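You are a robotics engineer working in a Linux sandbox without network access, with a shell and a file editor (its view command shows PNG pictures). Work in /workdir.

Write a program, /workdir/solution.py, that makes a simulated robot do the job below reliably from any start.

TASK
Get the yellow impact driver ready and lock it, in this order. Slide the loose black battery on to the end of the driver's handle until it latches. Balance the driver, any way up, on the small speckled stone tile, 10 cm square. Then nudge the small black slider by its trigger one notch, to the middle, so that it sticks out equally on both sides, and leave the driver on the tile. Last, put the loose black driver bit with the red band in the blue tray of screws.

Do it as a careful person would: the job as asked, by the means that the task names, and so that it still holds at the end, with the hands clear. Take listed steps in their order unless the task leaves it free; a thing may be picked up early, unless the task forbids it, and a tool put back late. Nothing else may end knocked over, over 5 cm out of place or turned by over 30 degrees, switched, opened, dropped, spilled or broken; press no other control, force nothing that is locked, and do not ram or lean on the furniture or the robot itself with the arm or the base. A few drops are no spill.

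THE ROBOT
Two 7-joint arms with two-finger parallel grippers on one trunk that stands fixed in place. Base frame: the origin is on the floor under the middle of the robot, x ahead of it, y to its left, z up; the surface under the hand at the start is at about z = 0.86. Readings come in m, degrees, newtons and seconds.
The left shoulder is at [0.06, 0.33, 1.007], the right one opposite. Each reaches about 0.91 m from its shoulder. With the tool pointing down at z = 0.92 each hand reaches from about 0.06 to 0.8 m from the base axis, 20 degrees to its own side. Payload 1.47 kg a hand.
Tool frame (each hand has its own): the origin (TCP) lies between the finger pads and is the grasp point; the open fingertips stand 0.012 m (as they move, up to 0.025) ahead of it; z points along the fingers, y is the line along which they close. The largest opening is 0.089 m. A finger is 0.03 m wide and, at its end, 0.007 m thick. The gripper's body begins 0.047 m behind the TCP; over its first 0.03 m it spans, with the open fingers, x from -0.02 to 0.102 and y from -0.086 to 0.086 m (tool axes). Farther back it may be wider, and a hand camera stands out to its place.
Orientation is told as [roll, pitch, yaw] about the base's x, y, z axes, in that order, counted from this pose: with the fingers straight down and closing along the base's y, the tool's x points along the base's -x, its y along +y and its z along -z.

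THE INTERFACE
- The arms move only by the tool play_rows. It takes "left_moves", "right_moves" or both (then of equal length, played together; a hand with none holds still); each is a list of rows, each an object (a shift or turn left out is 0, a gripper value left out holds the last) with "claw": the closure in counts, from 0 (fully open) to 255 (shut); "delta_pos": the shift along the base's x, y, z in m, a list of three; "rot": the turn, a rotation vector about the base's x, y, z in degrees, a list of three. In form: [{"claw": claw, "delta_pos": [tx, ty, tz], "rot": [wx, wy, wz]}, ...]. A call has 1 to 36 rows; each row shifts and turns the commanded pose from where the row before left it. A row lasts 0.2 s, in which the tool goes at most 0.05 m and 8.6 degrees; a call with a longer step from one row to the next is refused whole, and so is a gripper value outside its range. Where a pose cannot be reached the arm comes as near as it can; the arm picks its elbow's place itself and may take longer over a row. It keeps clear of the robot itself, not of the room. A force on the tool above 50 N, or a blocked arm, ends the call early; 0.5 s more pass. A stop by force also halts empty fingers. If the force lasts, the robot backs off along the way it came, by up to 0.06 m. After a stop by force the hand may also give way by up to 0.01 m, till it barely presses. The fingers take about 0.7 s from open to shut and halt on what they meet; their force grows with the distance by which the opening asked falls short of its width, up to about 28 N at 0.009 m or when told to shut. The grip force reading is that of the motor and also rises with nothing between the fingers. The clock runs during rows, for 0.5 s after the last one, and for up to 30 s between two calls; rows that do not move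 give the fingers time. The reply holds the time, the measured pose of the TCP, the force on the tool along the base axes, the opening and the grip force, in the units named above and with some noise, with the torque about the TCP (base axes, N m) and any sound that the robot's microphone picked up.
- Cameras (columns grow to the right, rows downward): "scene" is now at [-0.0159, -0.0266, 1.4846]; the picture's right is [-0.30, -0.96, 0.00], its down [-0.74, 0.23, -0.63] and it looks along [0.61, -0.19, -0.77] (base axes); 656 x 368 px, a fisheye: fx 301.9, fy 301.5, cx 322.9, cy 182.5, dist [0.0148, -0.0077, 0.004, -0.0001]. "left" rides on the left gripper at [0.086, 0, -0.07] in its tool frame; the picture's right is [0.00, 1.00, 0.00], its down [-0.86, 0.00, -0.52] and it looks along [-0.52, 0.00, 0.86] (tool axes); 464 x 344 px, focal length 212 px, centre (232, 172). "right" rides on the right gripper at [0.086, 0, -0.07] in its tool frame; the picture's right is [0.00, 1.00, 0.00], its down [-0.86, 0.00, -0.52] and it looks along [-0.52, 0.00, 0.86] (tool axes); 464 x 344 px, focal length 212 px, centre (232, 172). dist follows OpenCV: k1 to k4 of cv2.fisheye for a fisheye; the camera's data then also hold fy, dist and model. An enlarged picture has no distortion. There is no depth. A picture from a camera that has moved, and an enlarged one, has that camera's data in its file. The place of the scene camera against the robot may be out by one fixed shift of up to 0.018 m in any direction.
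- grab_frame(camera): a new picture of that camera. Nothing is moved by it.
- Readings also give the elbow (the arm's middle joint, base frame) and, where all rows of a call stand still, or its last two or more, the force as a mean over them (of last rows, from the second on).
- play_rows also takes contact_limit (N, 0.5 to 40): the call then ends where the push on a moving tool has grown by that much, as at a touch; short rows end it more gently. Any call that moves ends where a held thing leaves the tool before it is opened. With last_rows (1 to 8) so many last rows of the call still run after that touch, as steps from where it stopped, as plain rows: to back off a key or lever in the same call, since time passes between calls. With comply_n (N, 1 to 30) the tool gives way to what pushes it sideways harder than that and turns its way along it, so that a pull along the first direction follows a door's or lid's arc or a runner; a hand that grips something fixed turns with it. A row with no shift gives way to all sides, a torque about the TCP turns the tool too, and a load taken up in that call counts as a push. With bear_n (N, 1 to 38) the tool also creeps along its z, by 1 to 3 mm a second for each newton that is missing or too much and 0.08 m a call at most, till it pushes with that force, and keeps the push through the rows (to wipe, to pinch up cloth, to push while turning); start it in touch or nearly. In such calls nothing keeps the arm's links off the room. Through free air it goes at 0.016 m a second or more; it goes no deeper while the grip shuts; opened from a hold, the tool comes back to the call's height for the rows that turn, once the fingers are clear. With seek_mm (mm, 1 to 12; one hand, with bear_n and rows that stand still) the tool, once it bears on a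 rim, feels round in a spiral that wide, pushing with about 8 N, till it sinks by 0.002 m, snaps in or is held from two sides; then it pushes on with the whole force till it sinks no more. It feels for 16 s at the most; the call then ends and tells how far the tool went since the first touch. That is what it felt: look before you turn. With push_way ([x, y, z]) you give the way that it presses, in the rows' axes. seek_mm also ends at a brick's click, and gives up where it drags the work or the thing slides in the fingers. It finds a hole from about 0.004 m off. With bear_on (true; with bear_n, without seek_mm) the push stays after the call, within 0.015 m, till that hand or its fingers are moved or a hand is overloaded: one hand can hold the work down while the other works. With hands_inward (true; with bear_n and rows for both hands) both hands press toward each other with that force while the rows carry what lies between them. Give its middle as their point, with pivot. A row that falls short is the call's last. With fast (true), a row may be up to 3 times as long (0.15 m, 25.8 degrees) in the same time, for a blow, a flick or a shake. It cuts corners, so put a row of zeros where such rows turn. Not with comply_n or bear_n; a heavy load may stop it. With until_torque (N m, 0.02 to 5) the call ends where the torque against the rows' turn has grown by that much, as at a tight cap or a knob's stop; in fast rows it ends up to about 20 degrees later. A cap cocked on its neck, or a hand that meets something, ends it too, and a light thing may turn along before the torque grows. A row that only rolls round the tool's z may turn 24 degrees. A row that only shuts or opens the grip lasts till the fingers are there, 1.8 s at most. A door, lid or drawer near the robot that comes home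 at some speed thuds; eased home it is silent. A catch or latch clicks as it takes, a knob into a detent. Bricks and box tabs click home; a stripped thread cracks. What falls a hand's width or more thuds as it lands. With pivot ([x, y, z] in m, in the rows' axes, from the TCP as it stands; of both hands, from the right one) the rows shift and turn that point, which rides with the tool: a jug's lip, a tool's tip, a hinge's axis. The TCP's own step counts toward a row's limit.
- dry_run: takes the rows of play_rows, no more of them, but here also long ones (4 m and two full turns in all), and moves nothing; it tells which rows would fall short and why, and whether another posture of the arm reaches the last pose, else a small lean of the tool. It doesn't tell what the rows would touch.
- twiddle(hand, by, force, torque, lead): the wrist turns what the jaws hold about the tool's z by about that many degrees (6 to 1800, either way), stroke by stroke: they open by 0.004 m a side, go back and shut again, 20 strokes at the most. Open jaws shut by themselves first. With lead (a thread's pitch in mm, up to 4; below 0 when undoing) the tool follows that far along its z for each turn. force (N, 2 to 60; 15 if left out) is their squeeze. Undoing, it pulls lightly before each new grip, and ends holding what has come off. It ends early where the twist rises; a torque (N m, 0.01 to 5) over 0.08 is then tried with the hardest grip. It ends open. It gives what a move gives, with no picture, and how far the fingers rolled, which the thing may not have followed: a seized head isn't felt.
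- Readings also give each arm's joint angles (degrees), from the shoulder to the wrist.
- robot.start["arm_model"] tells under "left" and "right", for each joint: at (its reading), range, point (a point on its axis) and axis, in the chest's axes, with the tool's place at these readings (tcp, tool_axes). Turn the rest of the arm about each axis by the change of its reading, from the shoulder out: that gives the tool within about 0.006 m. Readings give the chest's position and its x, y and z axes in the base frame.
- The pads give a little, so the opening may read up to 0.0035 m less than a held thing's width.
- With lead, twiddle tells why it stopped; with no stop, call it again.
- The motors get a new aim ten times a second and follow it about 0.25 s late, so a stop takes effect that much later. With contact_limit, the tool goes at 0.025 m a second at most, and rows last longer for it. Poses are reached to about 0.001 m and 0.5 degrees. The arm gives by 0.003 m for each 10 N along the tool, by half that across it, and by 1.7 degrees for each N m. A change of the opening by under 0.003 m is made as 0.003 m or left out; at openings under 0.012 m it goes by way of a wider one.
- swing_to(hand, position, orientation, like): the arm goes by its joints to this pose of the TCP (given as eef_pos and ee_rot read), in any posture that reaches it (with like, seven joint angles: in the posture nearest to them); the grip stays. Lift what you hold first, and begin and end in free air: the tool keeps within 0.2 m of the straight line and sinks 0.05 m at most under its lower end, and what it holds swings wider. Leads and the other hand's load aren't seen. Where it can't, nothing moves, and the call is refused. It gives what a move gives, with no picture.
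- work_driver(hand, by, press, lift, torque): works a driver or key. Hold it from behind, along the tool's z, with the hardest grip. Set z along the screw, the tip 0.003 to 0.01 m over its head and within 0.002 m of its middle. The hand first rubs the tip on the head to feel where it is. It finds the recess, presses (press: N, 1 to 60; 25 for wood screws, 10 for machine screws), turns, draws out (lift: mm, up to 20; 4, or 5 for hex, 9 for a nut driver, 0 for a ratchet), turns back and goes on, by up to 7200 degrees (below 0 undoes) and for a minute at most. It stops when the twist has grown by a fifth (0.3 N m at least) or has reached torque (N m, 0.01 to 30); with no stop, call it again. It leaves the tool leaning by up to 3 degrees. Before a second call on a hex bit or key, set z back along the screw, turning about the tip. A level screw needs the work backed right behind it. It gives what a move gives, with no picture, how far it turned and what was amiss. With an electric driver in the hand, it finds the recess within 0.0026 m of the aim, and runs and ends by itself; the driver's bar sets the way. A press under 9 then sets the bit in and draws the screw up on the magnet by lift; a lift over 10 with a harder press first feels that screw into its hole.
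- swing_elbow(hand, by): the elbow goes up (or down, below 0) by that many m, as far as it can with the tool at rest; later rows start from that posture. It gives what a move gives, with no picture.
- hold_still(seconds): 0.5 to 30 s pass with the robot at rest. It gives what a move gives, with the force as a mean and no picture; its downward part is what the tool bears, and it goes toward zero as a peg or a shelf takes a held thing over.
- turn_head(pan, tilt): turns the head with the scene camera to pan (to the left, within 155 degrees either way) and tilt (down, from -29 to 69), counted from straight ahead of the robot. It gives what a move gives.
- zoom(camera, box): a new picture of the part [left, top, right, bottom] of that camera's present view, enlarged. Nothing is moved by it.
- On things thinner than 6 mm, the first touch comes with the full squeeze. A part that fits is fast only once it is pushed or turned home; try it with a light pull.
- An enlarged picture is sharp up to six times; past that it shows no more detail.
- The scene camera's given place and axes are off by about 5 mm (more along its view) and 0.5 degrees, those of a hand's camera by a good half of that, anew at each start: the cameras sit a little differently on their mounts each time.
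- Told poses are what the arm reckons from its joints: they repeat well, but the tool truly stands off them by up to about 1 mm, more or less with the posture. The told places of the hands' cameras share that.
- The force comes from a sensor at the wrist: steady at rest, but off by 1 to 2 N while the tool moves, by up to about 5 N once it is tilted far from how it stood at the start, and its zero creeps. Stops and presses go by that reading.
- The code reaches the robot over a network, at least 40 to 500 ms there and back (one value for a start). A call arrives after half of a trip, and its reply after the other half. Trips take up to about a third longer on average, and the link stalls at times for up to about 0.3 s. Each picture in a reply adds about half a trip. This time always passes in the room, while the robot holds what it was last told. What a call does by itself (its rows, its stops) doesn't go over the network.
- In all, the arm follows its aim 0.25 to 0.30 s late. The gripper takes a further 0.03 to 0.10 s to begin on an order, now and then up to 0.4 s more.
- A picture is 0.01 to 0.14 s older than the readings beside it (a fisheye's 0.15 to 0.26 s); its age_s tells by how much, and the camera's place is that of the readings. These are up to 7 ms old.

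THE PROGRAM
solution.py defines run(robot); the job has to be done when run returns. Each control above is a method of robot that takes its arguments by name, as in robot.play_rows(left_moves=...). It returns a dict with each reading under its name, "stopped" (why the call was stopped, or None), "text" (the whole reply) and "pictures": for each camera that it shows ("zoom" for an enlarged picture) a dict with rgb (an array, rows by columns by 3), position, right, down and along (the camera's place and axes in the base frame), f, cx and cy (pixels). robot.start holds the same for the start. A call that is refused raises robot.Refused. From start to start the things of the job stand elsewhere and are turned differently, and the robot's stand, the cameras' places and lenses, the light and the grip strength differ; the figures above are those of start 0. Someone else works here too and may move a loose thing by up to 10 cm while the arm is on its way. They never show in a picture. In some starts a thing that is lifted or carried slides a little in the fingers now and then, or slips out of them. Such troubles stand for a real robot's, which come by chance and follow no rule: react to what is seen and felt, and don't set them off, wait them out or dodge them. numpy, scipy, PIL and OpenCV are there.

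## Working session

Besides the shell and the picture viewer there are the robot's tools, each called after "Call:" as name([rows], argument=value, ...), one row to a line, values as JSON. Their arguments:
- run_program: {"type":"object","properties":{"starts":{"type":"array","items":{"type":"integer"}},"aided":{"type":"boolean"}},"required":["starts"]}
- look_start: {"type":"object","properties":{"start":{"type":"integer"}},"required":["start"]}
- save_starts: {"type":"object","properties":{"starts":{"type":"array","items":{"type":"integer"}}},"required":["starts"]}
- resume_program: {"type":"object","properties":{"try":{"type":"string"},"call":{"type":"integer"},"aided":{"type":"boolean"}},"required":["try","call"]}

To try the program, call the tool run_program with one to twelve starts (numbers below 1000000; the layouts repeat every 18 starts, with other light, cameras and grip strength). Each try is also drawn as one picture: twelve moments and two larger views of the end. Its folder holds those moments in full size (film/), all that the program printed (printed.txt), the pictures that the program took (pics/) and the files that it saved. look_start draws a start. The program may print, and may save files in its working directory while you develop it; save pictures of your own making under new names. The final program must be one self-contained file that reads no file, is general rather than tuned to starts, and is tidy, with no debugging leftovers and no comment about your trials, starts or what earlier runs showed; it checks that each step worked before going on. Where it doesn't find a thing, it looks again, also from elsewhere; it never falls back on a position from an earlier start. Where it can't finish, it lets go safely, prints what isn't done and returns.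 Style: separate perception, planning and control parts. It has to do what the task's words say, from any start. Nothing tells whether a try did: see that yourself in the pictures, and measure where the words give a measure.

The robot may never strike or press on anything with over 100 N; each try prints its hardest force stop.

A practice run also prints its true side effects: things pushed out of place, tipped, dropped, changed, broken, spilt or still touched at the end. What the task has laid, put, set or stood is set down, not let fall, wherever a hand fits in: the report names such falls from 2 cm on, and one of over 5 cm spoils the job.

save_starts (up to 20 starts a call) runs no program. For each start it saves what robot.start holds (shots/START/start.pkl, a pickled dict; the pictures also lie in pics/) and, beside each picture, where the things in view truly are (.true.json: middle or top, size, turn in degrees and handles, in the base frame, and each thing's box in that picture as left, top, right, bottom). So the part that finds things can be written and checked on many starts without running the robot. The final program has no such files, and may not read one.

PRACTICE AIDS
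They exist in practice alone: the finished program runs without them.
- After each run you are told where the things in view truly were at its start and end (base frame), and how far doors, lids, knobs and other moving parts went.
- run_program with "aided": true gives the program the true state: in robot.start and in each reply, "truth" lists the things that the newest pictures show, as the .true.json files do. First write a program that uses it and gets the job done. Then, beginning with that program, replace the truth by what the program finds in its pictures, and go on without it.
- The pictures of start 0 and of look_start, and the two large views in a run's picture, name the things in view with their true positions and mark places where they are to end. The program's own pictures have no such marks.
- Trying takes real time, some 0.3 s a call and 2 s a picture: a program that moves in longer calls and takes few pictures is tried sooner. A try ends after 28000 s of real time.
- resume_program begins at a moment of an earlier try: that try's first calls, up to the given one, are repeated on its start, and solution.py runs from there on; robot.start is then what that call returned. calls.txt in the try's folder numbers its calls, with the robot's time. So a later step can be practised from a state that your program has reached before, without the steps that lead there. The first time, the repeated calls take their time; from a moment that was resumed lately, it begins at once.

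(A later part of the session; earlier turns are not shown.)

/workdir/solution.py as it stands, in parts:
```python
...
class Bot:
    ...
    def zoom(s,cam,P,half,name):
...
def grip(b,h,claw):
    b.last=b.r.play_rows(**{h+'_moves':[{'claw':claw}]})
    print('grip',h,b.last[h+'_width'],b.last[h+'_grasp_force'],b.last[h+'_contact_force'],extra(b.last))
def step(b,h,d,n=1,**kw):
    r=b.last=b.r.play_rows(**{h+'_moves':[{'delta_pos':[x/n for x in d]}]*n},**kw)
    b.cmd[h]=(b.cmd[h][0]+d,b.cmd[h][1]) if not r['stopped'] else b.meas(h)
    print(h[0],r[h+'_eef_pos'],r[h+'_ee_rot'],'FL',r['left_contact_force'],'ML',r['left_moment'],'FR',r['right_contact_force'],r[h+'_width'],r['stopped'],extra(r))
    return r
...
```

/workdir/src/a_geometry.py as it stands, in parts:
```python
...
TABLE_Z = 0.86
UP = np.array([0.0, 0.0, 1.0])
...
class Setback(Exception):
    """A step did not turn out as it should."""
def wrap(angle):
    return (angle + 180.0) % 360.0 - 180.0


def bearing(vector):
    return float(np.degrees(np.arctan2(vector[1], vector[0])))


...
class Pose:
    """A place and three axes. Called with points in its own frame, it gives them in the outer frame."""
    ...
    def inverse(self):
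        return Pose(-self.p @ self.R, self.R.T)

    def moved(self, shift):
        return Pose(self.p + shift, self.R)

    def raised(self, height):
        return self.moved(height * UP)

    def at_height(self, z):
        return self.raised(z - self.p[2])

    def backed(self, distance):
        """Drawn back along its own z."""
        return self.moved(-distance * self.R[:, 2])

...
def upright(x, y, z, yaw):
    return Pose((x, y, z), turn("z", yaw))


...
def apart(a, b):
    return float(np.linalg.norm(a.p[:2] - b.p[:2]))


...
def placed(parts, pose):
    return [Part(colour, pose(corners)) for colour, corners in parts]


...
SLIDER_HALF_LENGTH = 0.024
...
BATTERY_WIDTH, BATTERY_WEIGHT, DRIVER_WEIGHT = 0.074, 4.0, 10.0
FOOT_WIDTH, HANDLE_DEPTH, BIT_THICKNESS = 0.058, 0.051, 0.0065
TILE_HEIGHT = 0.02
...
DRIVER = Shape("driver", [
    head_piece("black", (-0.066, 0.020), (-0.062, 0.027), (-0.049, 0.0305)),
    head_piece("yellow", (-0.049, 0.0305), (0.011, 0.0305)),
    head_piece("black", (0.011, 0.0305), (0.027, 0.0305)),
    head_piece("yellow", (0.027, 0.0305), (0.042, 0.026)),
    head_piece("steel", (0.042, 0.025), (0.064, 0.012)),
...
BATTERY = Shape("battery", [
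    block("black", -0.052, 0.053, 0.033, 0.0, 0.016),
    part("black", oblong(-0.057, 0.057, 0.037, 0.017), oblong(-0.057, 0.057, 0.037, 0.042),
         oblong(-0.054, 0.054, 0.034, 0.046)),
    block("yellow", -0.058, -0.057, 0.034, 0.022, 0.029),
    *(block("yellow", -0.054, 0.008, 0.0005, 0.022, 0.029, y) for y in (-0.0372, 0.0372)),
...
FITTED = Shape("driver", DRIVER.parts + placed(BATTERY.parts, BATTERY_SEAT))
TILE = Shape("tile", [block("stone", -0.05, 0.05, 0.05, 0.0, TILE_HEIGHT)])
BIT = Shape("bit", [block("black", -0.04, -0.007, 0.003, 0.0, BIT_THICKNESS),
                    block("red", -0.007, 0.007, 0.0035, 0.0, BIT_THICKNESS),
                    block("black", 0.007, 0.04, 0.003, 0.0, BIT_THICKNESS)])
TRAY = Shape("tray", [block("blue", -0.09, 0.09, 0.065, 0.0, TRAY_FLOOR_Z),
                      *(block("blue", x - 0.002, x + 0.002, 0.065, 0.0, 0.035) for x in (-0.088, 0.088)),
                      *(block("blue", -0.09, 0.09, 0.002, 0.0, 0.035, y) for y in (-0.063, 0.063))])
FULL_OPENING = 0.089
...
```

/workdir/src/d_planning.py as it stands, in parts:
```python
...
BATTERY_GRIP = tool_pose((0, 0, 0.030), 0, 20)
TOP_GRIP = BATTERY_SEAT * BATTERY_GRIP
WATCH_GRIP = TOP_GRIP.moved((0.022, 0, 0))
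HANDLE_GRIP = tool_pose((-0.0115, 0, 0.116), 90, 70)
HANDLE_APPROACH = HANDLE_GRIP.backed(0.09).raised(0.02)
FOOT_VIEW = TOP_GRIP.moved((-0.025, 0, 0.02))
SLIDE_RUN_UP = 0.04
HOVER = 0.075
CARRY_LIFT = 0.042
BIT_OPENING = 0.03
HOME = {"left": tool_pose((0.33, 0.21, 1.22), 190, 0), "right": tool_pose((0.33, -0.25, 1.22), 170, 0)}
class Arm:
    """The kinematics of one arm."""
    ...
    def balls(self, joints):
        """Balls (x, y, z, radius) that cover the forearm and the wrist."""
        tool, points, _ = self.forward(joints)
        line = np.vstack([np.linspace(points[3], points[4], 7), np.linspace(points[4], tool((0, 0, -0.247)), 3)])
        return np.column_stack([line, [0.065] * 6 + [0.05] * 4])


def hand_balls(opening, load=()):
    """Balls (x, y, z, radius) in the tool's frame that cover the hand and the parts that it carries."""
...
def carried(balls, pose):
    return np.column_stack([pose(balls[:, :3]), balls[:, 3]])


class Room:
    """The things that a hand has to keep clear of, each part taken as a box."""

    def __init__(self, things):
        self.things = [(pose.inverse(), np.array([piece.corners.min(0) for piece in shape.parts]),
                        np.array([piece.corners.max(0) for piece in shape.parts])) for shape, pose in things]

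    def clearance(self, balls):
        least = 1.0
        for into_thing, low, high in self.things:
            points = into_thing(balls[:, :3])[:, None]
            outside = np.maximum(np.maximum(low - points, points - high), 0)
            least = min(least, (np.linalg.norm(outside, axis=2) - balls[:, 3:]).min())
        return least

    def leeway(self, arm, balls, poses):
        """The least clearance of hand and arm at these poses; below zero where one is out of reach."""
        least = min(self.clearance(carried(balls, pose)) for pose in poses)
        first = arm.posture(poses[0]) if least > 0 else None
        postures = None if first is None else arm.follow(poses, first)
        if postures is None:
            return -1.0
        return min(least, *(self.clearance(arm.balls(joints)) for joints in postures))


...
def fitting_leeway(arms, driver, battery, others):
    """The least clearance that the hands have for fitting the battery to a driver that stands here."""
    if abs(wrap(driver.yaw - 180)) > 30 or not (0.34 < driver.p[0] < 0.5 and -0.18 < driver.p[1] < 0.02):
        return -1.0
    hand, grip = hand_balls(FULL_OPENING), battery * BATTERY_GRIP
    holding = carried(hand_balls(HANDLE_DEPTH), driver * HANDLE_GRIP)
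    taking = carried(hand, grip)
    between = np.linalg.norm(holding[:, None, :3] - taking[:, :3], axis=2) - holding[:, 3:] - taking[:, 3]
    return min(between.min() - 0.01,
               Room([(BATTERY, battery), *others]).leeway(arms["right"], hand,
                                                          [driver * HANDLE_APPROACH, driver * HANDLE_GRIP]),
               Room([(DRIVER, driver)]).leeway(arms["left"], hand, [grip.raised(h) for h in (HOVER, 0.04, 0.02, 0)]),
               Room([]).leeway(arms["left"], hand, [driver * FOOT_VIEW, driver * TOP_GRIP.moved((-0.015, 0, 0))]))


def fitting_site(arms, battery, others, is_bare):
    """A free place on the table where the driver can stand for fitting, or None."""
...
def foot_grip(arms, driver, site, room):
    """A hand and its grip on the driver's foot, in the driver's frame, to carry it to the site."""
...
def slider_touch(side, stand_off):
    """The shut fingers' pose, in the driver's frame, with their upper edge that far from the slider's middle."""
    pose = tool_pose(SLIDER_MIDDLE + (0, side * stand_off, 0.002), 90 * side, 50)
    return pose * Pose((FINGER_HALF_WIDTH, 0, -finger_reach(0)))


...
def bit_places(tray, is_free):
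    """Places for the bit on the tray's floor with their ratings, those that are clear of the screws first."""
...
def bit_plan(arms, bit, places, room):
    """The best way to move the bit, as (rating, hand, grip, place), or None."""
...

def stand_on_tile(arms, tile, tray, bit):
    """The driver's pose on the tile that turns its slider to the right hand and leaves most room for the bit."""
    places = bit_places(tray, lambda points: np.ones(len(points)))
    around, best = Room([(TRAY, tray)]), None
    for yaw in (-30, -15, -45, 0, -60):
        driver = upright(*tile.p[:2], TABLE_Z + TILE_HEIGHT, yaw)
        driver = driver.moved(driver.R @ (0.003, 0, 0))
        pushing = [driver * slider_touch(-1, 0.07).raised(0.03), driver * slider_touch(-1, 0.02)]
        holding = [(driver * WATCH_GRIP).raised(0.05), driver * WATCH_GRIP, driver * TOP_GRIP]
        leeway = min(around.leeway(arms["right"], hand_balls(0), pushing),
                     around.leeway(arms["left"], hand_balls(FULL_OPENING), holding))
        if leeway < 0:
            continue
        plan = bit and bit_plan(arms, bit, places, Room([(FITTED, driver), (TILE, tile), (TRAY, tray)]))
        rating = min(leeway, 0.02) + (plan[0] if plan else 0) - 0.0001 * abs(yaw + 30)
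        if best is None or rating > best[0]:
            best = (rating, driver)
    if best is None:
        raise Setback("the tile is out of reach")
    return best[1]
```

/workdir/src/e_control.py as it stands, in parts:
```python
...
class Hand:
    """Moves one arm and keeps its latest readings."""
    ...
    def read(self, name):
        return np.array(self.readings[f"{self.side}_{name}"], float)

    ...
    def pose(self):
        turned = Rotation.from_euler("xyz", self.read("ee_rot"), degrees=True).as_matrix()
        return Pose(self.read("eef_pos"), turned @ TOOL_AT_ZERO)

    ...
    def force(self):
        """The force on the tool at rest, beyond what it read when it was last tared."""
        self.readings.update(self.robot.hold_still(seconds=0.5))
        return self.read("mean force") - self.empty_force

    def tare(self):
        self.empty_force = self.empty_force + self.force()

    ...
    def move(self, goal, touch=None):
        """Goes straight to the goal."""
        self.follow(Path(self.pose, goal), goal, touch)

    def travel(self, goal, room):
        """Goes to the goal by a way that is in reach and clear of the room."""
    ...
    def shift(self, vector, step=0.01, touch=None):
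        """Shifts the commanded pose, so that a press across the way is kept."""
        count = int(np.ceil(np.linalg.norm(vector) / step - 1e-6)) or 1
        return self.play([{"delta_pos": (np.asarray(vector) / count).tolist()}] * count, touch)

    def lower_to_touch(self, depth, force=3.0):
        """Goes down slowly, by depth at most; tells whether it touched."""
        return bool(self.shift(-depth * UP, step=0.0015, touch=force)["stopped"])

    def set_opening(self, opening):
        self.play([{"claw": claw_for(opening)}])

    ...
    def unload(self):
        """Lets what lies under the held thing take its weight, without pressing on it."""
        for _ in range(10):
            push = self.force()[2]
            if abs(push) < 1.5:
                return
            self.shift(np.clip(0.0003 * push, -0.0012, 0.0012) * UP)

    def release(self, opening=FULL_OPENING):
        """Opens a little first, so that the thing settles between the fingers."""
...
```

```bash
cd /workdir/src
python - <<'EOF'
s=open('d_planning.py').read()
s=s.replace('''    """The things that a hand has to keep clear of, each part taken as a box."""

    def __init__(self, things):
''','''    """What a hand has to keep clear of: things, each part taken as a box, and the balls of the other hand."""

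    def __init__(self, things, other_hand=None):
        self.other_hand = other_hand
''')
s=s.replace('''        least = 1.0
        for into_thing''','''        least = 1.0
        if self.other_hand is not None:
            gaps = np.linalg.norm(balls[:, None, :3] - self.other_hand[:, :3], axis=2)
            least = (gaps - balls[:, 3:] - self.other_hand[:, 3]).min()
        for into_thing''')
s=s.replace('''    taking = carried(hand, grip)
    between = np.linalg.norm(holding[:, None, :3] - taking[:, :3], axis=2) - holding[:, 3:] - taking[:, 3]
    return min(between.min() - 0.01,
               Room([(BATTERY, battery), *others]).leeway(arms["right"], hand,
                                                          [driver * HANDLE_APPROACH, driver * HANDLE_GRIP]),
               Room([(DRIVER, driver)]).leeway(arms["left"], hand, [grip.raised(h) for h in (HOVER, 0.04, 0.02, 0)]),
               Room([]).leeway(arms["left"], hand, [driver * FOOT_VIEW, driver * TOP_GRIP.moved((-0.015, 0, 0))]))
''','''    to_handle = [driver * HANDLE_APPROACH, driver * HANDLE_GRIP.backed(0.04), driver * HANDLE_GRIP]
    to_battery = [grip.raised(height) for height in (HOVER, 0.04, 0.02, 0)]
    to_foot = [driver * FOOT_VIEW, driver * TOP_GRIP.moved((-0.015, 0, 0))]
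    return min(Room([(BATTERY, battery), *others]).leeway(arms["right"], hand, to_handle),
               Room([(DRIVER, driver)], holding).leeway(arms["left"], hand, to_battery),
               Room([]).leeway(arms["left"], hand, to_foot))
''')
s=s.replace('''def stand_on_tile(arms, tile, tray, bit):
    """The driver's pose on the tile that turns its slider to the right hand and leaves most room for the bit."""''','''def stand_on_tile(arms, tile, side, tray, bit):
    """The driver's pose on the tile that turns that side to the right hand and leaves most room for the bit."""''')
s=s.replace('''TABLE_Z + TILE_HEIGHT, yaw)
        driver = driver.moved''','''TABLE_Z + TILE_HEIGHT, yaw + 180 * (side > 0))
        driver = driver.moved''')
s=s.replace('slider_touch(-1, 0.07).raised(0.03), driver * slider_touch(-1, 0.02)','slider_touch(side, 0.07).raised(0.03), driver * slider_touch(side, 0.02)')
s=s.replace('for yaw in (-30, -15, -45, 0, -60):','for yaw in (-30, -15, -45, 0, -60, 15):')
open('d_planning.py','w').write(s)
EOF
cat > f_job.py <<'EOF'
# ======================================================================================================================
# The job
# ======================================================================================================================

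SLIDER_TOLERANCE = 0.0007
MOST_SETBACKS = 10


class Job:
    def __init__(self, robot):
        readings = dict(robot.start)
        self.robot = robot
        self.left, self.right = Hand(robot, "left", readings), Hand(robot, "right", readings)
        self.hands = {"left": self.left, "right": self.right}
        self.arms = {side: hand.arm for side, hand in self.hands.items()}
        self.eyes = Eyes(robot)
        self.at = {}
        self.way_back = {}
        self.slider_side = None
        self.latched = self.balanced = self.locked = self.stowed = False

    # ------------------------------------------------------------------------------------------------ what is where

    @property
    def driver_shape(self):
        return FITTED if self.latched else DRIVER

    def things(self, *without):
        shapes = (self.driver_shape, BATTERY, TILE, TRAY, BIT)
        return [(shape, self.at[shape.name]) for shape in shapes if shape.name in self.at and shape.name not in without]

    def room(self, hand, *without):
        other = self.right if hand is self.left else self.left
        return Room(self.things("bit", *without), carried(hand_balls(other.opening), other.pose))

    def go_home(self):
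        for hand in (self.right, self.left):
            if np.linalg.norm(hand.pose.p - HOME[hand.side].p) > 0.01:
                hand.travel(HOME[hand.side], self.room(hand))

    def survey(self):
        self.go_home()
        self.at = {}
        for shape in (self.driver_shape, BATTERY, TILE, TRAY, BIT):
            if not (shape is BATTERY and self.latched):
                self.at[shape.name] = self.eyes.find(shape)

    def approach(self, hand, shape, hover):
        """Brings the hand to a pose in the thing's frame, looking again there until the thing is where it was seen."""
        for _ in range(4):
            expected = self.at[shape.name]
            hand.travel(expected * hover, self.room(hand))
            seen = self.eyes.look(hand.side, shape, expected)
            if seen is None:
                raise Setback(f"the {shape.name} is not where it was")
            self.at[shape.name] = seen
            if apart(seen, expected) < 0.006 and abs(wrap(seen.yaw - expected.yaw)) < 6:
                return seen
        raise Setback(f"the {shape.name} does not stay in one place")

    # ------------------------------------------------------------------------------------------ taking and setting down

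    def take(self, hand, shape, grip, width):
        """Goes straight to the grip and shuts the hand on the thing."""
        goal = self.at[shape.name] * grip
        hand.move(goal, touch=5)
        hand.tare()
        hand.grip(width)
        hand.load = placed(shape.parts, grip.inverse())
        self.way_back[hand.side] = goal

    def lift(self, hand, height, weight):
        hand.move(hand.pose.raised(height))
        if abs(hand.force()[2] + weight) > 0.3 * weight + 1:
            raise Setback(f"the {hand.side} hand does not bear the weight it should")

    def set_down(self, hand, goal, opening=FULL_OPENING):
        """Lowers what the hand holds until it rests, and lets go."""
        hand.move(goal.raised(0.012), touch=5) if hand.pose.p[2] > goal.p[2] + 0.03 else None
        if not hand.lower_to_touch(hand.pose.p[2] - goal.p[2] + 0.008):
            raise Setback("nothing lies under what is to be set down")
        hand.unload()
        hand.release(opening)

    def let_go(self):
        """Puts back what the hands carry, opens them and draws them back."""
        for hand in (self.left, self.right):
            holds = hand.read("grasp_force") > 5 and hand.opening > 0.002
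            if hand.load and holds:
                goal = self.way_back[hand.side]
                if apart(hand.pose, goal) > 0.01:
                    hand.travel(goal.raised(CARRY_LIFT), self.room(hand, self.carried_name(hand)))
                self.set_down(hand, goal)
            elif holds:
                hand.release()
            hand.load = []
            if hand.pose.p[2] < 1.17:
                low = hand.pose.R[2, 2] > -0.8
                hand.move(hand.pose.backed(0.07).raised(0.02) if low else hand.pose.raised(0.06))

    def carried_name(self, hand):
        return next(shape.name for shape in (FITTED, DRIVER, BATTERY, BIT) if len(shape.parts) == len(hand.load))

    # ------------------------------------------------------------------------------------------------- the battery

    def move_driver(self):
        """Carries the driver by its foot to where both hands can work on it."""
        others = self.things("driver", "battery")
        site = fitting_site(self.arms, self.at["battery"], others, self.eyes.bare_table(self.at["driver"]))
        if site is None:
            raise Setback("there is no room to fit the battery")
        side, grip = foot_grip(self.arms, self.at["driver"], site, Room(self.things("driver", "bit")))
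        hand = self.hands[side]
        hand.set_opening(FULL_OPENING)
        self.approach(hand, DRIVER, grip.raised(HOVER))
        self.take(hand, DRIVER, grip, FOOT_WIDTH)
        self.lift(hand, CARRY_LIFT, DRIVER_WEIGHT)
        hand.travel((site * grip).raised(CARRY_LIFT), self.room(hand, "driver"))
        self.set_down(hand, site * grip)
        self.at["driver"] = site
        hand.move(hand.pose.raised(0.05))

    def hold_handle(self):
        self.right.set_opening(FULL_OPENING)
        driver = self.approach(self.right, DRIVER, HANDLE_APPROACH)
        if fitting_leeway(self.arms, driver, self.at["battery"], self.things("driver", "battery", "bit")) < 0:
            raise Setback("the driver no longer stands where the battery can be fitted")
        self.right.move(driver * HANDLE_GRIP.backed(0.05))
        self.right.move(driver * HANDLE_GRIP, touch=4)
        self.right.grip(HANDLE_DEPTH)

    def fetch_battery(self):
        self.left.set_opening(FULL_OPENING)
        battery = self.approach(self.left, BATTERY, BATTERY_GRIP.raised(HOVER))
        self.take(self.left, BATTERY, BATTERY_GRIP, BATTERY_WIDTH)
        self.lift(self.left, 0.025, BATTERY_WEIGHT)
        away = (battery.p - self.at["driver"].p) * (1, 1, 0)
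        self.left.move(self.left.pose.moved(0.04 * away / np.linalg.norm(away)).raised(0.02))
        self.left.travel(self.at["driver"] * FOOT_VIEW, self.room(self.left, "battery"))

    def slide_battery(self, sideways):
        """Rests the battery on the front of the foot and slides it to the rear; tells whether it then holds."""
        hand, driver = self.left, self.at["driver"]
        rear = -driver.R[:, 0]
        start = driver * TOP_GRIP.moved((SLIDE_RUN_UP, sideways, 0.012))
        hand.move(start)
        hand.move(start)
        if not hand.lower_to_touch(0.022):
            raise Setback("the battery did not come to rest on the foot")
        hand.shift(-0.001 * UP)
        friction = hand.shift((SLIDE_RUN_UP - 0.01) * rear)["left_contact_force"] @ -rear
        while (hand.pose.p - driver.p) @ rear < 0.012:
            reply = hand.shift(0.002 * rear)
            if "heard" in reply["text"] or reply["left_contact_force"] @ -rear > friction + 5:
                break
        seat = hand.pose
        for _ in range(6):
            hand.shift(-0.001 * rear)
            if hand.force() @ rear > 6:
                hand.move(seat)
                return True
        return False

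    def fit_battery(self):
        others = self.things("driver", "battery", "bit")
        if fitting_leeway(self.arms, self.at["driver"], self.at["battery"], others) < 0.004:
            self.move_driver()
            self.survey()
            return
        self.hold_handle()
        self.fetch_battery()
        for sideways in (0, 0, 0.002, -0.002, 0.004, -0.004):
            self.left.move(self.at["driver"] * FOOT_VIEW)
            self.at["driver"] = self.eyes.look_at_foot(self.at["driver"], self.left.pose) or self.at["driver"]
            if self.slide_battery(sideways):
                break
            self.left.move(self.left.pose.raised(0.015))
        else:
            raise Setback("the battery does not latch")
        self.latched = True
        del self.at["battery"]
        self.left.release()
        self.left.move(self.at["driver"] * WATCH_GRIP)
        self.slider_side = np.sign(self.eyes.slider_offset(self.at["driver"]) or -1)
        self.take(self.left, FITTED, TOP_GRIP, BATTERY_WIDTH)
        self.right.release()
        self.right.move(self.at["driver"] * HANDLE_APPROACH)
        self.right.move(self.right.pose.backed(0.03).raised(0.08))
        print("The battery is latched.")

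    # ---------------------------------------------------------------------------------------------------- the tile

    def balance_driver(self):
        hand = self.left
        if not hand.load:
            hand.set_opening(FULL_OPENING)
            self.approach(hand, FITTED, WATCH_GRIP.moved((0.03, 0, 0.055)))
            hand.move(self.at["driver"] * TOP_GRIP.raised(0.05))
            self.take(hand, FITTED, TOP_GRIP, BATTERY_WIDTH)
        stand = stand_on_tile(self.arms, self.at["tile"], self.slider_side, self.at["tray"], self.at.get("bit"))
        self.lift(hand, TABLE_Z + CARRY_LIFT - self.at["driver"].p[2], DRIVER_WEIGHT + BATTERY_WEIGHT)
        for _ in range(4):
            hand.travel(stand.at_height(TABLE_Z + CARRY_LIFT) * TOP_GRIP, self.room(hand, "driver"))
            expected = self.at["tile"]
            tile = self.eyes.look("left", TILE, expected, [(FITTED, hand.pose * TOP_GRIP.inverse())])
            self.at["tile"] = tile = tile or self.eyes.find(TILE)
            if apart(tile, expected) < 0.008:
                break
            stand = stand_on_tile(self.arms, tile, self.slider_side, self.at["tray"], self.at.get("bit"))
        self.set_down(hand, stand * TOP_GRIP)
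        self.at["driver"] = stand
        hand.move(stand * WATCH_GRIP)
        seen = self.eyes.look("left", FITTED, stand)
        if seen is None or apart(seen, self.at["tile"]) > 0.025:
            raise Setback("the driver does not stand on the tile")
        self.at["driver"] = seen
        self.balanced = True
        print("The driver stands on the tile.")

    # -------------------------------------------------------------------------------------------------- the slider

    def steady_driver(self):
        hand = self.left
        if np.linalg.norm(hand.pose.p - (self.at["driver"] * WATCH_GRIP).p) > 0.015:
            hand.set_opening(FULL_OPENING)
            self.approach(hand, FITTED, WATCH_GRIP.moved((0.03, 0, 0.055)))
            hand.move(self.at["driver"] * WATCH_GRIP.raised(0.05))
        hand.move(self.at["driver"] * WATCH_GRIP, touch=4)
        hand.grip(BATTERY_WIDTH)

    def nudge_slider(self, offset):
        """Pushes the end that sticks out more, in small steps, while the left camera watches the other end."""
        hand, driver, side = self.right, self.at["driver"], np.sign(offset)
        clear = driver * slider_touch(side, 0.07).raised(0.03)
        hand.set_opening(0)
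        hand.travel(clear, self.room(hand))
        hand.move(driver * slider_touch(side, 0.05))
        hand.move(driver * slider_touch(side, SLIDER_HALF_LENGTH + abs(offset) + 0.004), touch=4)
        hand.tare()
        inward = -side * driver.R[:, 1]
        while abs(driver.inverse()(hand.pose.p)[1]) > abs(slider_touch(side, SLIDER_HALF_LENGTH - 0.005).p[1]):
            left_to_go = side * self.eyes.slider_offset(driver, hidden_side=side)
            if left_to_go < 0.0003 or hand.force() @ -inward > 25:
                break
            hand.shift(np.clip(0.5 * left_to_go, 0.0004, 0.0012) * inward)
        hand.move(driver * slider_touch(side, 0.05))
        hand.move(clear)

    def centre_slider(self):
        self.steady_driver()
        for _ in range(4):
            offset = self.eyes.slider_offset(self.at["driver"])
            if offset is None:
                raise Setback("the slider cannot be seen")
            if abs(offset) < SLIDER_TOLERANCE:
                break
            if np.sign(offset) != self.slider_side:
                self.slider_side, self.balanced = np.sign(offset), False
                raise Setback("the slider sticks out on the far side")
            self.nudge_slider(offset)
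        else:
            raise Setback("the slider does not come to the middle")
        self.left.release()
        self.left.move(self.left.pose.raised(0.06))
        self.locked = True
        print(f"The slider is {1000 * abs(offset):.1f} mm from the middle.")
        self.survey()

    # ----------------------------------------------------------------------------------------------------- the bit

    def stow_bit(self):
        places = bit_places(self.at["tray"], self.eyes.free_floor(self.at["tray"]))
        plan = bit_plan(self.arms, self.at["bit"], places, Room(self.things("bit")))
        if plan is None:
            raise Setback("no hand can get at the bit")
        _, side, grip, place = plan
        hand = self.hands[side]
        hand.set_opening(BIT_OPENING)
        bit = self.approach(hand, BIT, grip.raised(HOVER))
        hand.move((bit * grip).raised(0.01))
        if not hand.lower_to_touch(0.018):
            raise Setback("the fingers did not find the table")
        hand.shift(0.0015 * UP)
        hand.tare()
        hand.grip(BIT_THICKNESS, slack=0.004)
        hand.load = placed(BIT.parts, grip.inverse())
        self.way_back[side] = hand.pose
        hand.move(hand.pose.raised(0.06))
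        hand.travel((place * grip).raised(0.06), self.room(hand))
        tray = self.eyes.look(side, TRAY, self.at["tray"])
        self.set_down(hand, place * grip, opening=0.016)
        hand.move(hand.pose.raised(0.07))
        self.survey()
        inside = self.at["tray"].inverse()(self.at["bit"].p)
        self.stowed = abs(inside[0]) < 0.085 and abs(inside[1]) < 0.06
        if self.stowed:
            print("The bit lies in the tray.")

    # ------------------------------------------------------------------------------------------------ the whole job

    def open_steps(self):
        steps = ((self.latched, self.fit_battery, "fitting the battery"),
                 (self.balanced, self.balance_driver, "balancing the driver on the tile"),
                 (self.locked, self.centre_slider, "centring the slider"),
                 (self.stowed, self.stow_bit, "putting the bit in the tray"))
        return [(step, name) for done, step, name in steps if not done]

    def run(self):
        self.robot.turn_head(pan=0, tilt=54)
        for _ in range(MOST_SETBACKS):
            try:
                self.let_go()
                self.survey()
                for _ in range(8):
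                    if not self.open_steps():
                        return
                    self.open_steps()[0][0]()
            except (Setback, self.robot.Refused) as trouble:
                print(f"Setback: {trouble}.")
                self.trouble(trouble)
        print("Not done:", "; ".join(name for _, name in self.open_steps()))


def run(robot):
    Job(robot).run()
EOF
cat > c_stub.py <<'EOF'
import pickle
def project(p,P):
    d=np.atleast_2d(P)-p['position']
    x,y,z=d@p['right'],d@p['down'],d@p['along']
    if p.get('model')=='fisheye':
        r=np.hypot(x,y); th=np.arctan2(r,z); k=p['dist']
        td=th*(1+k[0]*th**2+k[1]*th**4+k[2]*th**6+k[3]*th**8)
        return np.column_stack([p['cx']+p['f']*td*x/r,p['cy']+p['fy']*td*y/r])
    return np.column_stack([p['cx']+p['f']*x/z,p['cy']+p['f']*y/z])
NAMES={'driver':'yellow impact driver','battery':'yellow impact driver battery','tile':'black countertop sample','tray':'screw tray','bit':'driver bit','slider':'yellow impact driver direction slider'}
def true_pose(name,t):
    c=np.array(t['centre']); P=upright(c[0],c[1],t['foot_top_z'][0],t['yaw'])
    if name=='driver': P=P*Pose((-0.0295,0,0))
    return P
class Eyes:
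    def __init__(s,robot): s.r=robot; s.n=0; s.T={}; s.surveyed=None
    def note(s,r):
        for t in r.get('truth',[]):
            for k,v in NAMES.items():
                if t['name']==v: s.T[k]=t
    def save(s,tag,**kw):
        s.n+=1; pickle.dump(dict(tag=tag,truth=dict(s.T),**kw),open('d%03d_%s.pkl'%(s.n,tag),'wb'))
    def shot(s,cam,pts,margin):
        r=s.r.grab_frame(camera=cam); s.note(r); p=r['pictures'][cam]
        uv=project(p,pts); H,W=p['rgb'].shape[:2]
        lo,hi=np.clip(uv.min(0),0,(W,H)),np.clip(uv.max(0),0,(W,H)); c=(lo+hi)/2; h=np.maximum((hi-lo)/2*margin,25)
        hw=min(max(h[0],h[1]*W/H),W/2); hh=hw*H/W
        u=np.clip(c[0],hw,W-hw); v=np.clip(c[1],hh,H-hh)
        r=s.r.zoom(camera=cam,box=[int(u-hw),int(v-hh),int(u+hw),int(v+hh)]); s.note(r)
        return p,r['pictures']['zoom']
    def find(s,shape):
        if shape.name in('driver','tile') and (shape.name=='driver' or s.surveyed!='driver' and s.surveyed!='battery'):
            ps={}
            s.T={}
            r=s.r.zoom(camera='scene',box=[139,0,507,368]); s.note(r); ps['scene']=r['pictures']['zoom']
            for c in('left','right'):
                r=s.r.grab_frame(camera=c); s.note(r); ps[c]=r['pictures'][c]
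            s.save('survey',**ps)
        s.surveyed=shape.name
        if shape.name not in s.T: raise Setback('cannot see '+shape.name)
        t=s.T[shape.name]
        if t['tilt']>8: print('TILTED',shape.name,t); raise SystemExit
        return true_pose(shape.name,t)
    def look(s,cam,shape,guess,front=()):
        old=s.T.pop(shape.name,None)
        p,z=s.shot(cam,guess(np.vstack([q.corners for q in shape.parts])),1.3)
        s.save('look_%s_%s'%(shape.name,cam),p=p,z=z,guess=(guess.p,guess.R),nparts=len(shape.parts))
        if shape.name not in s.T: print('   not in truth',shape.name); s.T[shape.name]=old
        P=true_pose(shape.name,s.T[shape.name])
        if apart(P,guess)>0.02 or s.T[shape.name]['tilt']>8: print('   MOVED',shape.name,guess.p,guess.yaw,s.T[shape.name]); return None
        return P
    def look_at_foot(s,guess,tool):
        r=s.r.grab_frame(camera='left'); s.note(r); p=r['pictures']['left']
        r=s.r.zoom(camera='left',box=[82,0,382,222]); s.note(r)
        s.save('foot',p=p,z=r['pictures']['zoom'],tool=(tool.p,tool.R))
        print('   foot',s.T['driver']['centre'],s.T['driver']['yaw'],s.T['driver']['tilt'],'batt in tool',tool.inverse()(s.T['battery']['centre']).round(4),s.T['battery']['tilt'])
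        return true_pose('driver',s.T['driver'])
    def slider_offset(s,driver,hidden_side=0):
        p,z=s.shot('left',driver([[0,-0.03,0.058],[0,0.03,0.058]]),2.0)
        s.save('slider',z=z,guess=(driver.p,driver.R),hidden=hidden_side)
        return -s.T['slider']['now']
    def bare_table(s,driver): return lambda pts: np.ones(len(pts))
    def free_floor(s,tray): return lambda pts: np.ones(len(pts))
EOF
cat > z_dev.py <<'EOF'

# ---- DEV
import traceback,time
_play=Hand.play
def play(self,rows,touch=None):
    try:
        r=_play(self,rows,touch)
    finally:
        r0=self.readings
        ex=[l for l in r0['text'].split('\n') if l.startswith('heard')]
        P=self.pose
        LOG.write('%6.1f %s n%d p%s h%.0f F%s M%s w%.4f q%s %s %s\n'%(r0['time_s'],self.side[0],len(rows),P.p.round(4).tolist(),bearing(P.R[:,1])+90,self.read('contact_force').tolist(),self.read('moment').tolist(),self.opening,self.read('joint angles').round().astype(int).tolist(),ex or '',(r0['stopped'] or '')[:110])); LOG.flush()
    return r
Hand.play=play
LOG=open('log.txt','w')
def _wrap(name):
    f=getattr(Job,name)
    def g(self,*a,**k):
        LOG.write('== %s %s\n'%(name,[getattr(x,'name',getattr(x,'side',x if isinstance(x,(int,float)) else '')) for x in a])); t=time.process_time()
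        r=f(self,*a,**k)
        if name=='slide_battery': print('   slide',a,r)
        return r
    setattr(Job,name,g)
for _n in 'survey approach take lift set_down let_go move_driver hold_handle fetch_battery slide_battery balance_driver steady_driver nudge_slider stow_bit'.split(): _wrap(_n)
def trouble(self,e):
    LOG.write('!! %s\n'%e); LOG.write(traceback.format_exc()[-900:]+'\n')
    self.n_trouble=getattr(self,'n_trouble',0)+1
    if self.n_trouble>=MAXT: raise SystemExit
Job.trouble=trouble
MAXT=4
def run(robot):
    try: Job(robot).run()
    except SystemExit: print('gave up')
    print('cpu',round(time.process_time()))
EOF
cat > ../dev/build.sh <<'EOF'
#!/bin/bash
cd /workdir/src
case $1 in
 aided) cat a_geometry.py c_stub.py d_planning.py e_control.py f_job.py z_dev.py;;
 dev) cat a_geometry.py c_perception.py d_planning.py e_control.py f_job.py z_dev.py;;
 final) cat a_geometry.py c_perception.py d_planning.py e_control.py f_job.py;;
esac > /workdir/solution.py
cd /workdir; python -c "import ast;ast.parse(open('solution.py').read())"; wc -l solution.py
EOF
chmod +x ../dev/build.sh; cd ..; dev/build.sh aided
cat > dev/plan_test.py <<'EOF'
import json,time,sys
exec(''.join(open('/workdir/src/'+f).read() for f in ['a_geometry.py','c_stub.py','d_planning.py','e_control.py']))
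for s in map(int,sys.argv[1:]):
    st=pickle.load(open(f'/workdir/shots/{s}/start.pkl','rb')); T={}
    for c in ['scene','right','left']:
        for t in json.load(open(f'/workdir/shots/{s}/pics/000_{c}.true.json'))['things']:
            for k,v in NAMES.items():
                if t['name']==v and k!='slider': T[k]=true_pose(k,t)
    arms={h:Arm(st,h) for h in('left','right')}
    t0=time.time(); others=[(TILE,T['tile']),(TRAY,T['tray'])]
    lw=fitting_leeway(arms,T['driver'],T['battery'],others); msg=''
    if lw<0.004:
        site=fitting_site(arms,T['battery'],others+[(BIT,T['bit'])],lambda p:np.ones(len(p)))
        g=foot_grip(arms,T['driver'],site,Room(others+[(BATTERY,T['battery'])]))
        msg='site %s %.0f %s %s'%(site.p.round(3),site.yaw,g[0],g[1].R[:,2].round(2))
    t1=time.time()
    d=stand_on_tile(arms,T['tile'],-1,T['tray'],T['bit']); t2=time.time()
    pl=bit_plan(arms,T['bit'],bit_places(T['tray'],lambda p:np.ones(len(p))),Room(others+[(FITTED,d)]))
    print(s,'%.4f'%lw,msg,'yaw %.0f'%d.yaw,pl and ('%.4f'%pl[0],pl[1],pl[2].R[:,2].round(2).tolist(),round(pl[2].yaw),pl[3].p.round(3).tolist()),'t %.1f %.1f'%(t1-t0,t2-t1))
EOF
python dev/plan_test.py $(seq 0 17)
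```

```text
1032 solution.py
0 0.0089  yaw -45 ('0.0285', 'left', [0.0, 0.0, -1.0], 180, [0.62, 0.03, 0.864]) t 0.0 2.0
1 0.0089  yaw -30 ('0.0485', 'left', [0.0, -0.0, -1.0], 0, [0.572, 0.054, 0.864]) t 0.0 0.7
2 0.0089  yaw -15 ('0.0500', 'left', [0.0, -0.0, -1.0], 0, [0.529, 0.117, 0.864]) t 0.0 0.1
3 0.0089  yaw -30 ('0.0395', 'left', [0.0, -0.0, -1.0], 0, [0.57, -0.0, 0.864]) t 0.0 0.4
4 0.0089  yaw -15 ('0.0336', 'left', [-0.5, -0.0, -0.87], 0, [0.53, 0.043, 0.864]) t 0.0 0.3
5 0.0089  yaw -30 ('0.0500', 'left', [0.0, 0.0, -1.0], 180, [0.57, 0.05, 0.864]) t 0.0 0.1
6 0.0089  yaw -30 ('0.0500', 'left', [0.0, -0.0, -1.0], 0, [0.57, 0.05, 0.864]) t 0.0 0.1
7 0.0089  yaw -60 ('0.0500', 'left', [0.0, 0.0, -1.0], 180, [0.57, 0.05, 0.864]) t 0.0 0.4
8 0.0089  yaw 0 ('0.0480', 'right', [0.0, -0.0, -1.0], 0, [0.62, 0.05, 0.864]) t 0.0 0.3
9 0.0089  yaw -30 ('0.0500', 'left', [0.0, -0.0, -1.0], 0, [0.62, 0.05, 0.864]) t 0.0 0.2
10 -1.0000 site [ 0.43 -0.1   0.86] 180 right [ 0.  0. -1.] yaw -15 ('0.0500', 'left', [0.0, -0.0, -1.0], 0, [0.62, 0.1, 0.864]) t 0.4 0.8
11 -1.0000 site [ 0.39 -0.16  0.86] -165 right [ 0.  0. -1.] yaw -30 ('0.0500', 'left', [0.0, -0.0, -1.0], 0, [0.505, -0.048, 0.864]) t 0.3 0.1
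12 0.0089  yaw -30 ('0.0480', 'right', [0.0, -0.0, -1.0], 0, [0.62, -0.0, 0.864]) t 0.0 1.4
13 0.0089  yaw -30 ('0.0500', 'left', [0.0, -0.0, -1.0], 0, [0.57, 0.05, 0.864]) t 0.0 0.1
14 -1.0000 site [ 0.43 -0.12  0.86] 180 right [ 0.  0. -1.] yaw -15 ('0.0497', 'left', [0.0, -0.0, -1.0], 0, [0.57, 0.02, 0.864]) t 0.4 1.0
15 0.0089  yaw -30 ('0.0480', 'right', [0.0, -0.0, -1.0], 0, [0.62, -0.0, 0.864]) t 0.0 0.2
16 0.0089  yaw -30 None t 0.0 0.2
17 0.0089  yaw -30 ('0.0497', 'left', [0.0, -0.0, -1.0], 0, [0.57, 0.08, 0.864]) t 0.0 0.4
```

Call:
run_program(starts=[5], aided=true)

```text
start 5: the program ran to its end; ended at 69 s after 57 calls; force stops 0; side effects: top driver is still touched; top driver pack is still touched; picture: runs/014_start5/film.png
truly, at the start (base frame, m): yellow impact driver middle [0.39, -0.1, 0.948], turned 180.0 degrees; black countertop sample middle [0.398, 0.199, 0.87], turned 49.0 degrees; yellow impact driver direction slider middle [0.419, -0.096, 0.918], slid to 0.004 (shut -0.004, open 0.004); driver bit middle [0.26, 0.085, 0.864], turned 129.0 degrees; screw tray middle [0.57, 0.05, 0.877], turned -90.0 degrees; yellow impact driver trigger middle [0.398, -0.1, 0.938], slid to -0.0 (shut 0.0, open 0.008); caulking gun trigger middle [0.375, -0.304, 0.878], turned to -0.0 degrees (shut 0.0, open 20.0); yellow impact driver battery middle [0.315, -0.03, 0.883], turned 180.0 degrees; cabinet screw middle [0.541, 0.099, 0.868], turned -88.0 degrees; caulking gun middle [0.363, -0.363, 0.881], turned 10.0 degrees; cabinet screw middle [0.562, 0.097, 0.868], turned -94.0 degrees; cabinet screw middle [0.542, 0.029, 0.868], turned -85.0 degrees; cabinet screw middle [0.582, 0.097, 0.868], turned -96.0 degrees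; cabinet screw middle [0.56, 0.029, 0.868], turned -88.0 degrees; tack cloth middle [0.318, 0.396, 0.863], its own corners [[0.39, 0.486, 0.864], [0.234, 0.469, 0.863], [0.248, 0.312, 0.863], [0.404, 0.329, 0.864]], 100% lying open
truly, at the end (base frame, m): yellow impact driver middle [0.39, -0.098, 0.948], turned 179.0 degrees; black countertop sample middle [0.398, 0.199, 0.87], turned 49.0 degrees; yellow impact driver direction slider middle [0.419, -0.094, 0.919], slid to 0.004 (shut -0.004, open 0.004); driver bit middle [0.26, 0.085, 0.864], turned 129.0 degrees; screw tray middle [0.57, 0.05, 0.877], turned -90.0 degrees; yellow impact driver battery middle [0.417, -0.098, 1.06], turned 179.0 degrees; yellow impact driver trigger middle [0.397, -0.098, 0.939], slid to -0.0 (shut 0.0, open 0.008); yellow impact driver battery gauge button middle [0.358, -0.079, 1.068], slid to -0.0 (shut 0.0, open 0.003); yellow impact driver battery release catch middle [0.358, -0.097, 1.049], slid to -0.0 (shut 0.0, open 0.003); cabinet screw middle [0.542, 0.029, 0.868], turned -85.0 degrees; caulking gun trigger middle [0.375, -0.304, 0.878], turned to -0.0 degrees (shut 0.0, open 20.0); cabinet screw middle [0.541, 0.099, 0.868], turned -88.0 degrees; cabinet screw middle [0.562, 0.097, 0.868], turned -94.0 degrees; cabinet screw middle [0.582, 0.097, 0.868], turned -96.0 degrees; shipping label middle [0.688, 0.02, 0.88], turned -90.0 degrees; caulking gun middle [0.363, -0.363, 0.881], turned 10.0 degrees
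truly, parts that move: yellow impact driver direction slider slides from -4 (shut) to 4 (open) mm: 4 at the start, 4 to 4 on the way, 4 at the end; yellow impact driver trigger slides from 0 (shut) to 8 (open) mm: -0 at the start, -0 to -0 on the way, -0 at the end; caulking gun trigger turns from 0 (shut) to 20 (open) degrees: -0 at the start, -0 to -0 on the way, -0 at the end; yellow impact driver battery gauge button slides from 0 (shut) to 3 (open) mm: -0 at the start, -0 to -0 on the way, -0 at the end; yellow impact driver battery release catch slides from 0 (shut) to 3 (open) mm: -0 at the start, -0 to -0 on the way, -0 at the end
   foot [0.39, -0.1, 0.948] 179.0 0 batt in tool [ 0.0049 -0.0002  0.014 ] 2
   slide (0,) False
Setback: the left hand fell short.
Setback: the left hand has no free way.
Setback: the left hand has no free way.
Setback: the left hand has no free way.
gave up
cpu 11
```

```bash
cd /workdir; cut -c1-200 runs/014_start5/log.txt | head -60
```

```text
== let_go []
== survey []
   2.7 r n2 p[0.3304, -0.2493, 1.2194] h170 F[-0.1, 0.0, 0.0] M[0.01, -0.01, 0.0] w0.0888 q[68, -36, -27, 100, -17, 112, -131]  
   4.7 l n2 p[0.3303, 0.2094, 1.2195] h190 F[0.1, -0.1, 0.4] M[0.01, 0.02, 0.0] w0.0888 q[43, -28, -11, 100, -6, 107, -139]  
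== hold_handle []
   6.4 r n1 p[0.3299, -0.25, 1.2196] h170 F[-0.2, 0.0, 0.0] M[0.0, -0.03, 0.0] w0.0888 q[68, -36, -27, 100, -17, 112, -131]  
== approach ['right', 'driver', '']
  16.2 r n40 p[0.4314, -0.1845, 1.0266] h-90 F[-0.8, 0.8, -0.8] M[0.06, 0.02, -0.05] w0.0888 q[25, -12, -35, 138, 63, 82, 53]  
  17.8 r n2 p[0.4313, -0.1465, 0.9932] h-90 F[-0.7, 0.7, -0.8] M[0.06, 0.04, -0.02] w0.0888 q[28, -9, -32, 141, 69, 76, 49]  
  20.5 r n2 p[0.4308, -0.1, 0.9759] h270 F[-0.7, 1.2, -1.1] M[0.08, 0.04, -0.02] w0.0888 q[31, -7, -27, 142, 76, 70, 47]  
  22.3 r n1 p[0.4304, -0.1, 0.9759] h270 F[-0.3, 0.7, -0.7] M[0.11, 0.34, 0.01] w0.0507 q[31, -7, -27, 142, 76, 71, 47]  
== fetch_battery []
  24.0 l n1 p[0.3296, 0.2104, 1.2197] h190 F[0.2, 0.0, 0.3] M[-0.01, 0.02, 0.0] w0.0888 q[43, -28, -11, 100, -6, 107, -139]  
== approach ['left', 'battery', '']
  26.8 l n9 p[0.3152, -0.0301, 0.9649] h180 F[0.5, 0.3, 0.8] M[-0.06, 0.12, 0.0] w0.0888 q[48, -12, 14, 134, -19, 50, -108]  
== take ['left', 'battery', '', 0.074]
  31.0 l n2 p[0.3147, -0.0301, 0.8906] h180 F[0.3, 0.4, 0.8] M[-0.07, 0.08, -0.01] w0.0888 q[46, -5, 14, 139, -26, 38, -100]  
  33.8 l n1 p[0.3148, -0.0298, 0.8906] h180 F[0.4, 1.0, 0.9] M[-0.02, -0.13, 0.06] w0.0740 q[46, -5, 14, 139, -27, 38, -100]  
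== lift ['left', 0.025, 4.0]
  34.9 l n2 p[0.3152, -0.0293, 0.9152] h180 F[0.4, 0.3, -3.4] M[-0.07, 0.08, -0.02] w0.0740 q[46, -8, 14, 138, -23, 42, -103]  
  37.4 l n3 p[0.2818, -0.0076, 0.935] h180 F[0.5, 0.2, -3.8] M[-0.05, 0.1, -0.01] w0.0740 q[49, -17, 15, 143, -19, 46, -104]  
  41.9 l n18 p[0.4449, -0.0998, 1.086] h180 F[0.0, 0.3, -3.6] M[-0.06, 0.03, -0.01] w0.0740 q[45, 10, 10, 90, -19, 69, -120]  
  42.7 l n1 p[0.4449, -0.0998, 1.0858] h180 F[0.2, 0.6, -3.8] M[-0.1, 0.06, -0.02] w0.0740 q[45, 9, 10, 91, -19, 69, -120]  
== slide_battery [0]
  44.9 l n4 p[0.379, -0.1008, 1.0786] h179 F[0.4, -0.1, -3.5] M[0.0, 0.09, 0.01] w0.0740 q[48, 2, 13, 100, -19, 68, -115]  
  45.7 l n1 p[0.3796, -0.0997, 1.0781] h179 F[0.4, 0.3, -3.4] M[-0.05, 0.1, -0.01] w0.0740 q[47, 2, 13, 101, -19, 68, -115]  
  47.7 l n15 p[0.3798, -0.0997, 1.073] h179 F[0.3, 0.1, -1.8] M[-0.02, 0.06, -0.01] w0.0740 q[47, 2, 13, 102, -19, 67, -115]  stopped in row 6 (left hand): the force on the tool changed by as much as 
  48.6 l n1 p[0.3798, -0.0997, 1.073] h179 F[-0.8, 1.1, 0.4] M[0.08, 0.08, 0.05] w0.0740 q[47, 2, 13, 102, -19, 67, -115]  
  49.9 l n3 p[0.4092, -0.0996, 1.074] h179 F[-3.0, 1.0, 3.4] M[-0.26, 0.26, -0.09] w0.0740 q[46, 5, 12, 98, -19, 67, -118]  
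  50.8 l n1 p[0.4097, -0.0999, 1.074] h179 F[-2.9, 1.0, 3.2] M[0.01, 0.29, 0.01] w0.0740 q[46, 5, 12, 98, -19, 67, -118]  
  51.6 l n1 p[0.4114, -0.1003, 1.0741] h179 F[-3.4, 1.1, 3.6] M[0.02, 0.28, 0.0] w0.0740 q[46, 6, 12, 97, -19, 67, -118]  
  52.5 l n1 p[0.4137, -0.1003, 1.0742] h179 F[-2.7, 0.0, 3.1] M[-0.19, 0.36, -0.06] w0.0740 q[46, 6, 12, 97, -19, 67, -118]  
  53.4 l n1 p[0.4153, -0.1005, 1.074] h178 F[-3.5, 0.3, 3.1] M[-0.13, 0.29, -0.03] w0.0740 q[45, 6, 12, 97, -19, 67, -119]  
  54.3 l n1 p[0.4179, -0.1002, 1.0739] h178 F[-3.1, 0.0, 3.3] M[0.01, 0.34, 0.03] w0.0740 q[45, 6, 12, 96, -19, 67, -119]  
  55.2 l n1 p[0.4202, -0.0997, 1.0736] h179 F[-2.4, 0.3, 2.8] M[0.0, 0.51, -0.02] w0.0740 q[45, 7, 12, 96, -18, 67, -119] ['heard: snap'] 
  56.1 l n1 p[0.4198, -0.0995, 1.0737] h179 F[-1.4, 0.1, 3.2] M[-0.01, 0.42, -0.03] w0.0740 q[45, 6, 12, 96, -19, 67, -119]  
  58.2 l n1 p[0.4194, -0.0992, 1.074] h179 F[0.7, -0.2, 3.7] M[-0.13, 0.4, -0.03] w0.0740 q[45, 6, 12, 96, -19, 67, -119]  
  60.2 l n1 p[0.4192, -0.0991, 1.074] h179 F[1.4, -0.4, 3.6] M[-0.03, 0.36, -0.04] w0.0740 q[45, 6, 12, 97, -19, 67, -119]  
  62.3 l n1 p[0.4188, -0.0992, 1.0739] h179 F[2.2, -0.7, 3.0] M[-0.1, 0.25, -0.03] w0.0740 q[45, 6, 12, 97, -19, 67, -119]  
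  64.3 l n1 p[0.4186, -0.0995, 1.0739] h179 F[2.9, -0.1, 3.1] M[-0.09, 0.26, -0.07] w0.0740 q[45, 6, 12, 97, -19, 67, -119]  
  66.4 l n1 p[0.418, -0.0988, 1.0741] h179 F[3.5, -0.5, 3.0] M[-0.15, 0.2, -0.11] w0.0740 q[45, 6, 12, 97, -19, 66, -118]  
  68.5 l n1 p[0.4171, -0.0984, 1.0745] h179 F[3.7, -2.5, -14.9] M[-0.4, -0.32, -0.03] w0.0740 q[45, 6, 12, 97, -20, 67, -118]  
!! the left hand fell short
Traceback (most recent call last):
  File "solution.py", line 990, in run
    self.open_steps()[0][0]()
    ~~~~~~~~~~~~~~~~~~~~~~~^^
  File "solution.py", line 850, in fit_battery
    self.left.move(self.left.pose.raised(0.015))
    ~~~~~~~~~~~~~~^^^^^^^^^^^^^^^^^^^^^^^^^^^^^^
  File "solution.py", line 628, in move
    self.follow(Path(self.pose, goal), goal, touch)
    ~~~~~~~~~~~^^^^^^^^^^^^^^^^^^^^^^^^^^^^^^^^^^^^
  File "solution.py", line 624, in follow
    raise Setback(f"the {self.side} hand fell short")
<run_path>.Setback: the left hand fell short

== let_go []
!! the left hand has no free way
Traceback (most recent call last):
```

```bash
cd /workdir/src
python - <<'EOF'
s=open('f_job.py').read()
s=s.replace('''        seat = hand.pose
        for _ in range(6):
            hand.shift(-0.001 * rear)
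            if hand.force() @ rear > 6:
                hand.move(seat)
                return True
        return False
''','''        return self.battery_holds()

    def battery_holds(self):
        """Tries the latch with a light pull upward."""
        hand, seat_z = self.left, self.left.pose.p[2]
        while hand.pose.p[2] < seat_z + 0.005:
            hand.shift(0.0012 * UP)
            if hand.force()[2] < -BATTERY_WEIGHT - 3:
                hand.unload()
                return True
        return False
''')
open('f_job.py','w').write(s)
s=open('z_dev.py').read()
s=s.replace("def trouble(self,e):","""_lift=Job.lift
def lift(self,hand,h,w):
    def inh():
        T={t['name']:t for t in self.robot.grab_frame(camera=hand.side).get('truth',[])}
        t=T.get('yellow impact driver battery')
        return t and (hand.pose.inverse()(t['centre']).round(4).tolist(),t['tilt'])
    a=inh(); _lift(self,hand,h,w); print('   in hand',a,inh())
Job.lift=lift
def trouble(self,e):""")
s=s.replace("traceback.format_exc()[-900:]","' '.join(l.split(', in ')[-1] for l in traceback.format_exc().split('\\n') if l.startswith('  File'))")
open('z_dev.py','w').write(s)
EOF
cd ..; dev/build.sh aided
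```

```text
1044 solution.py
```

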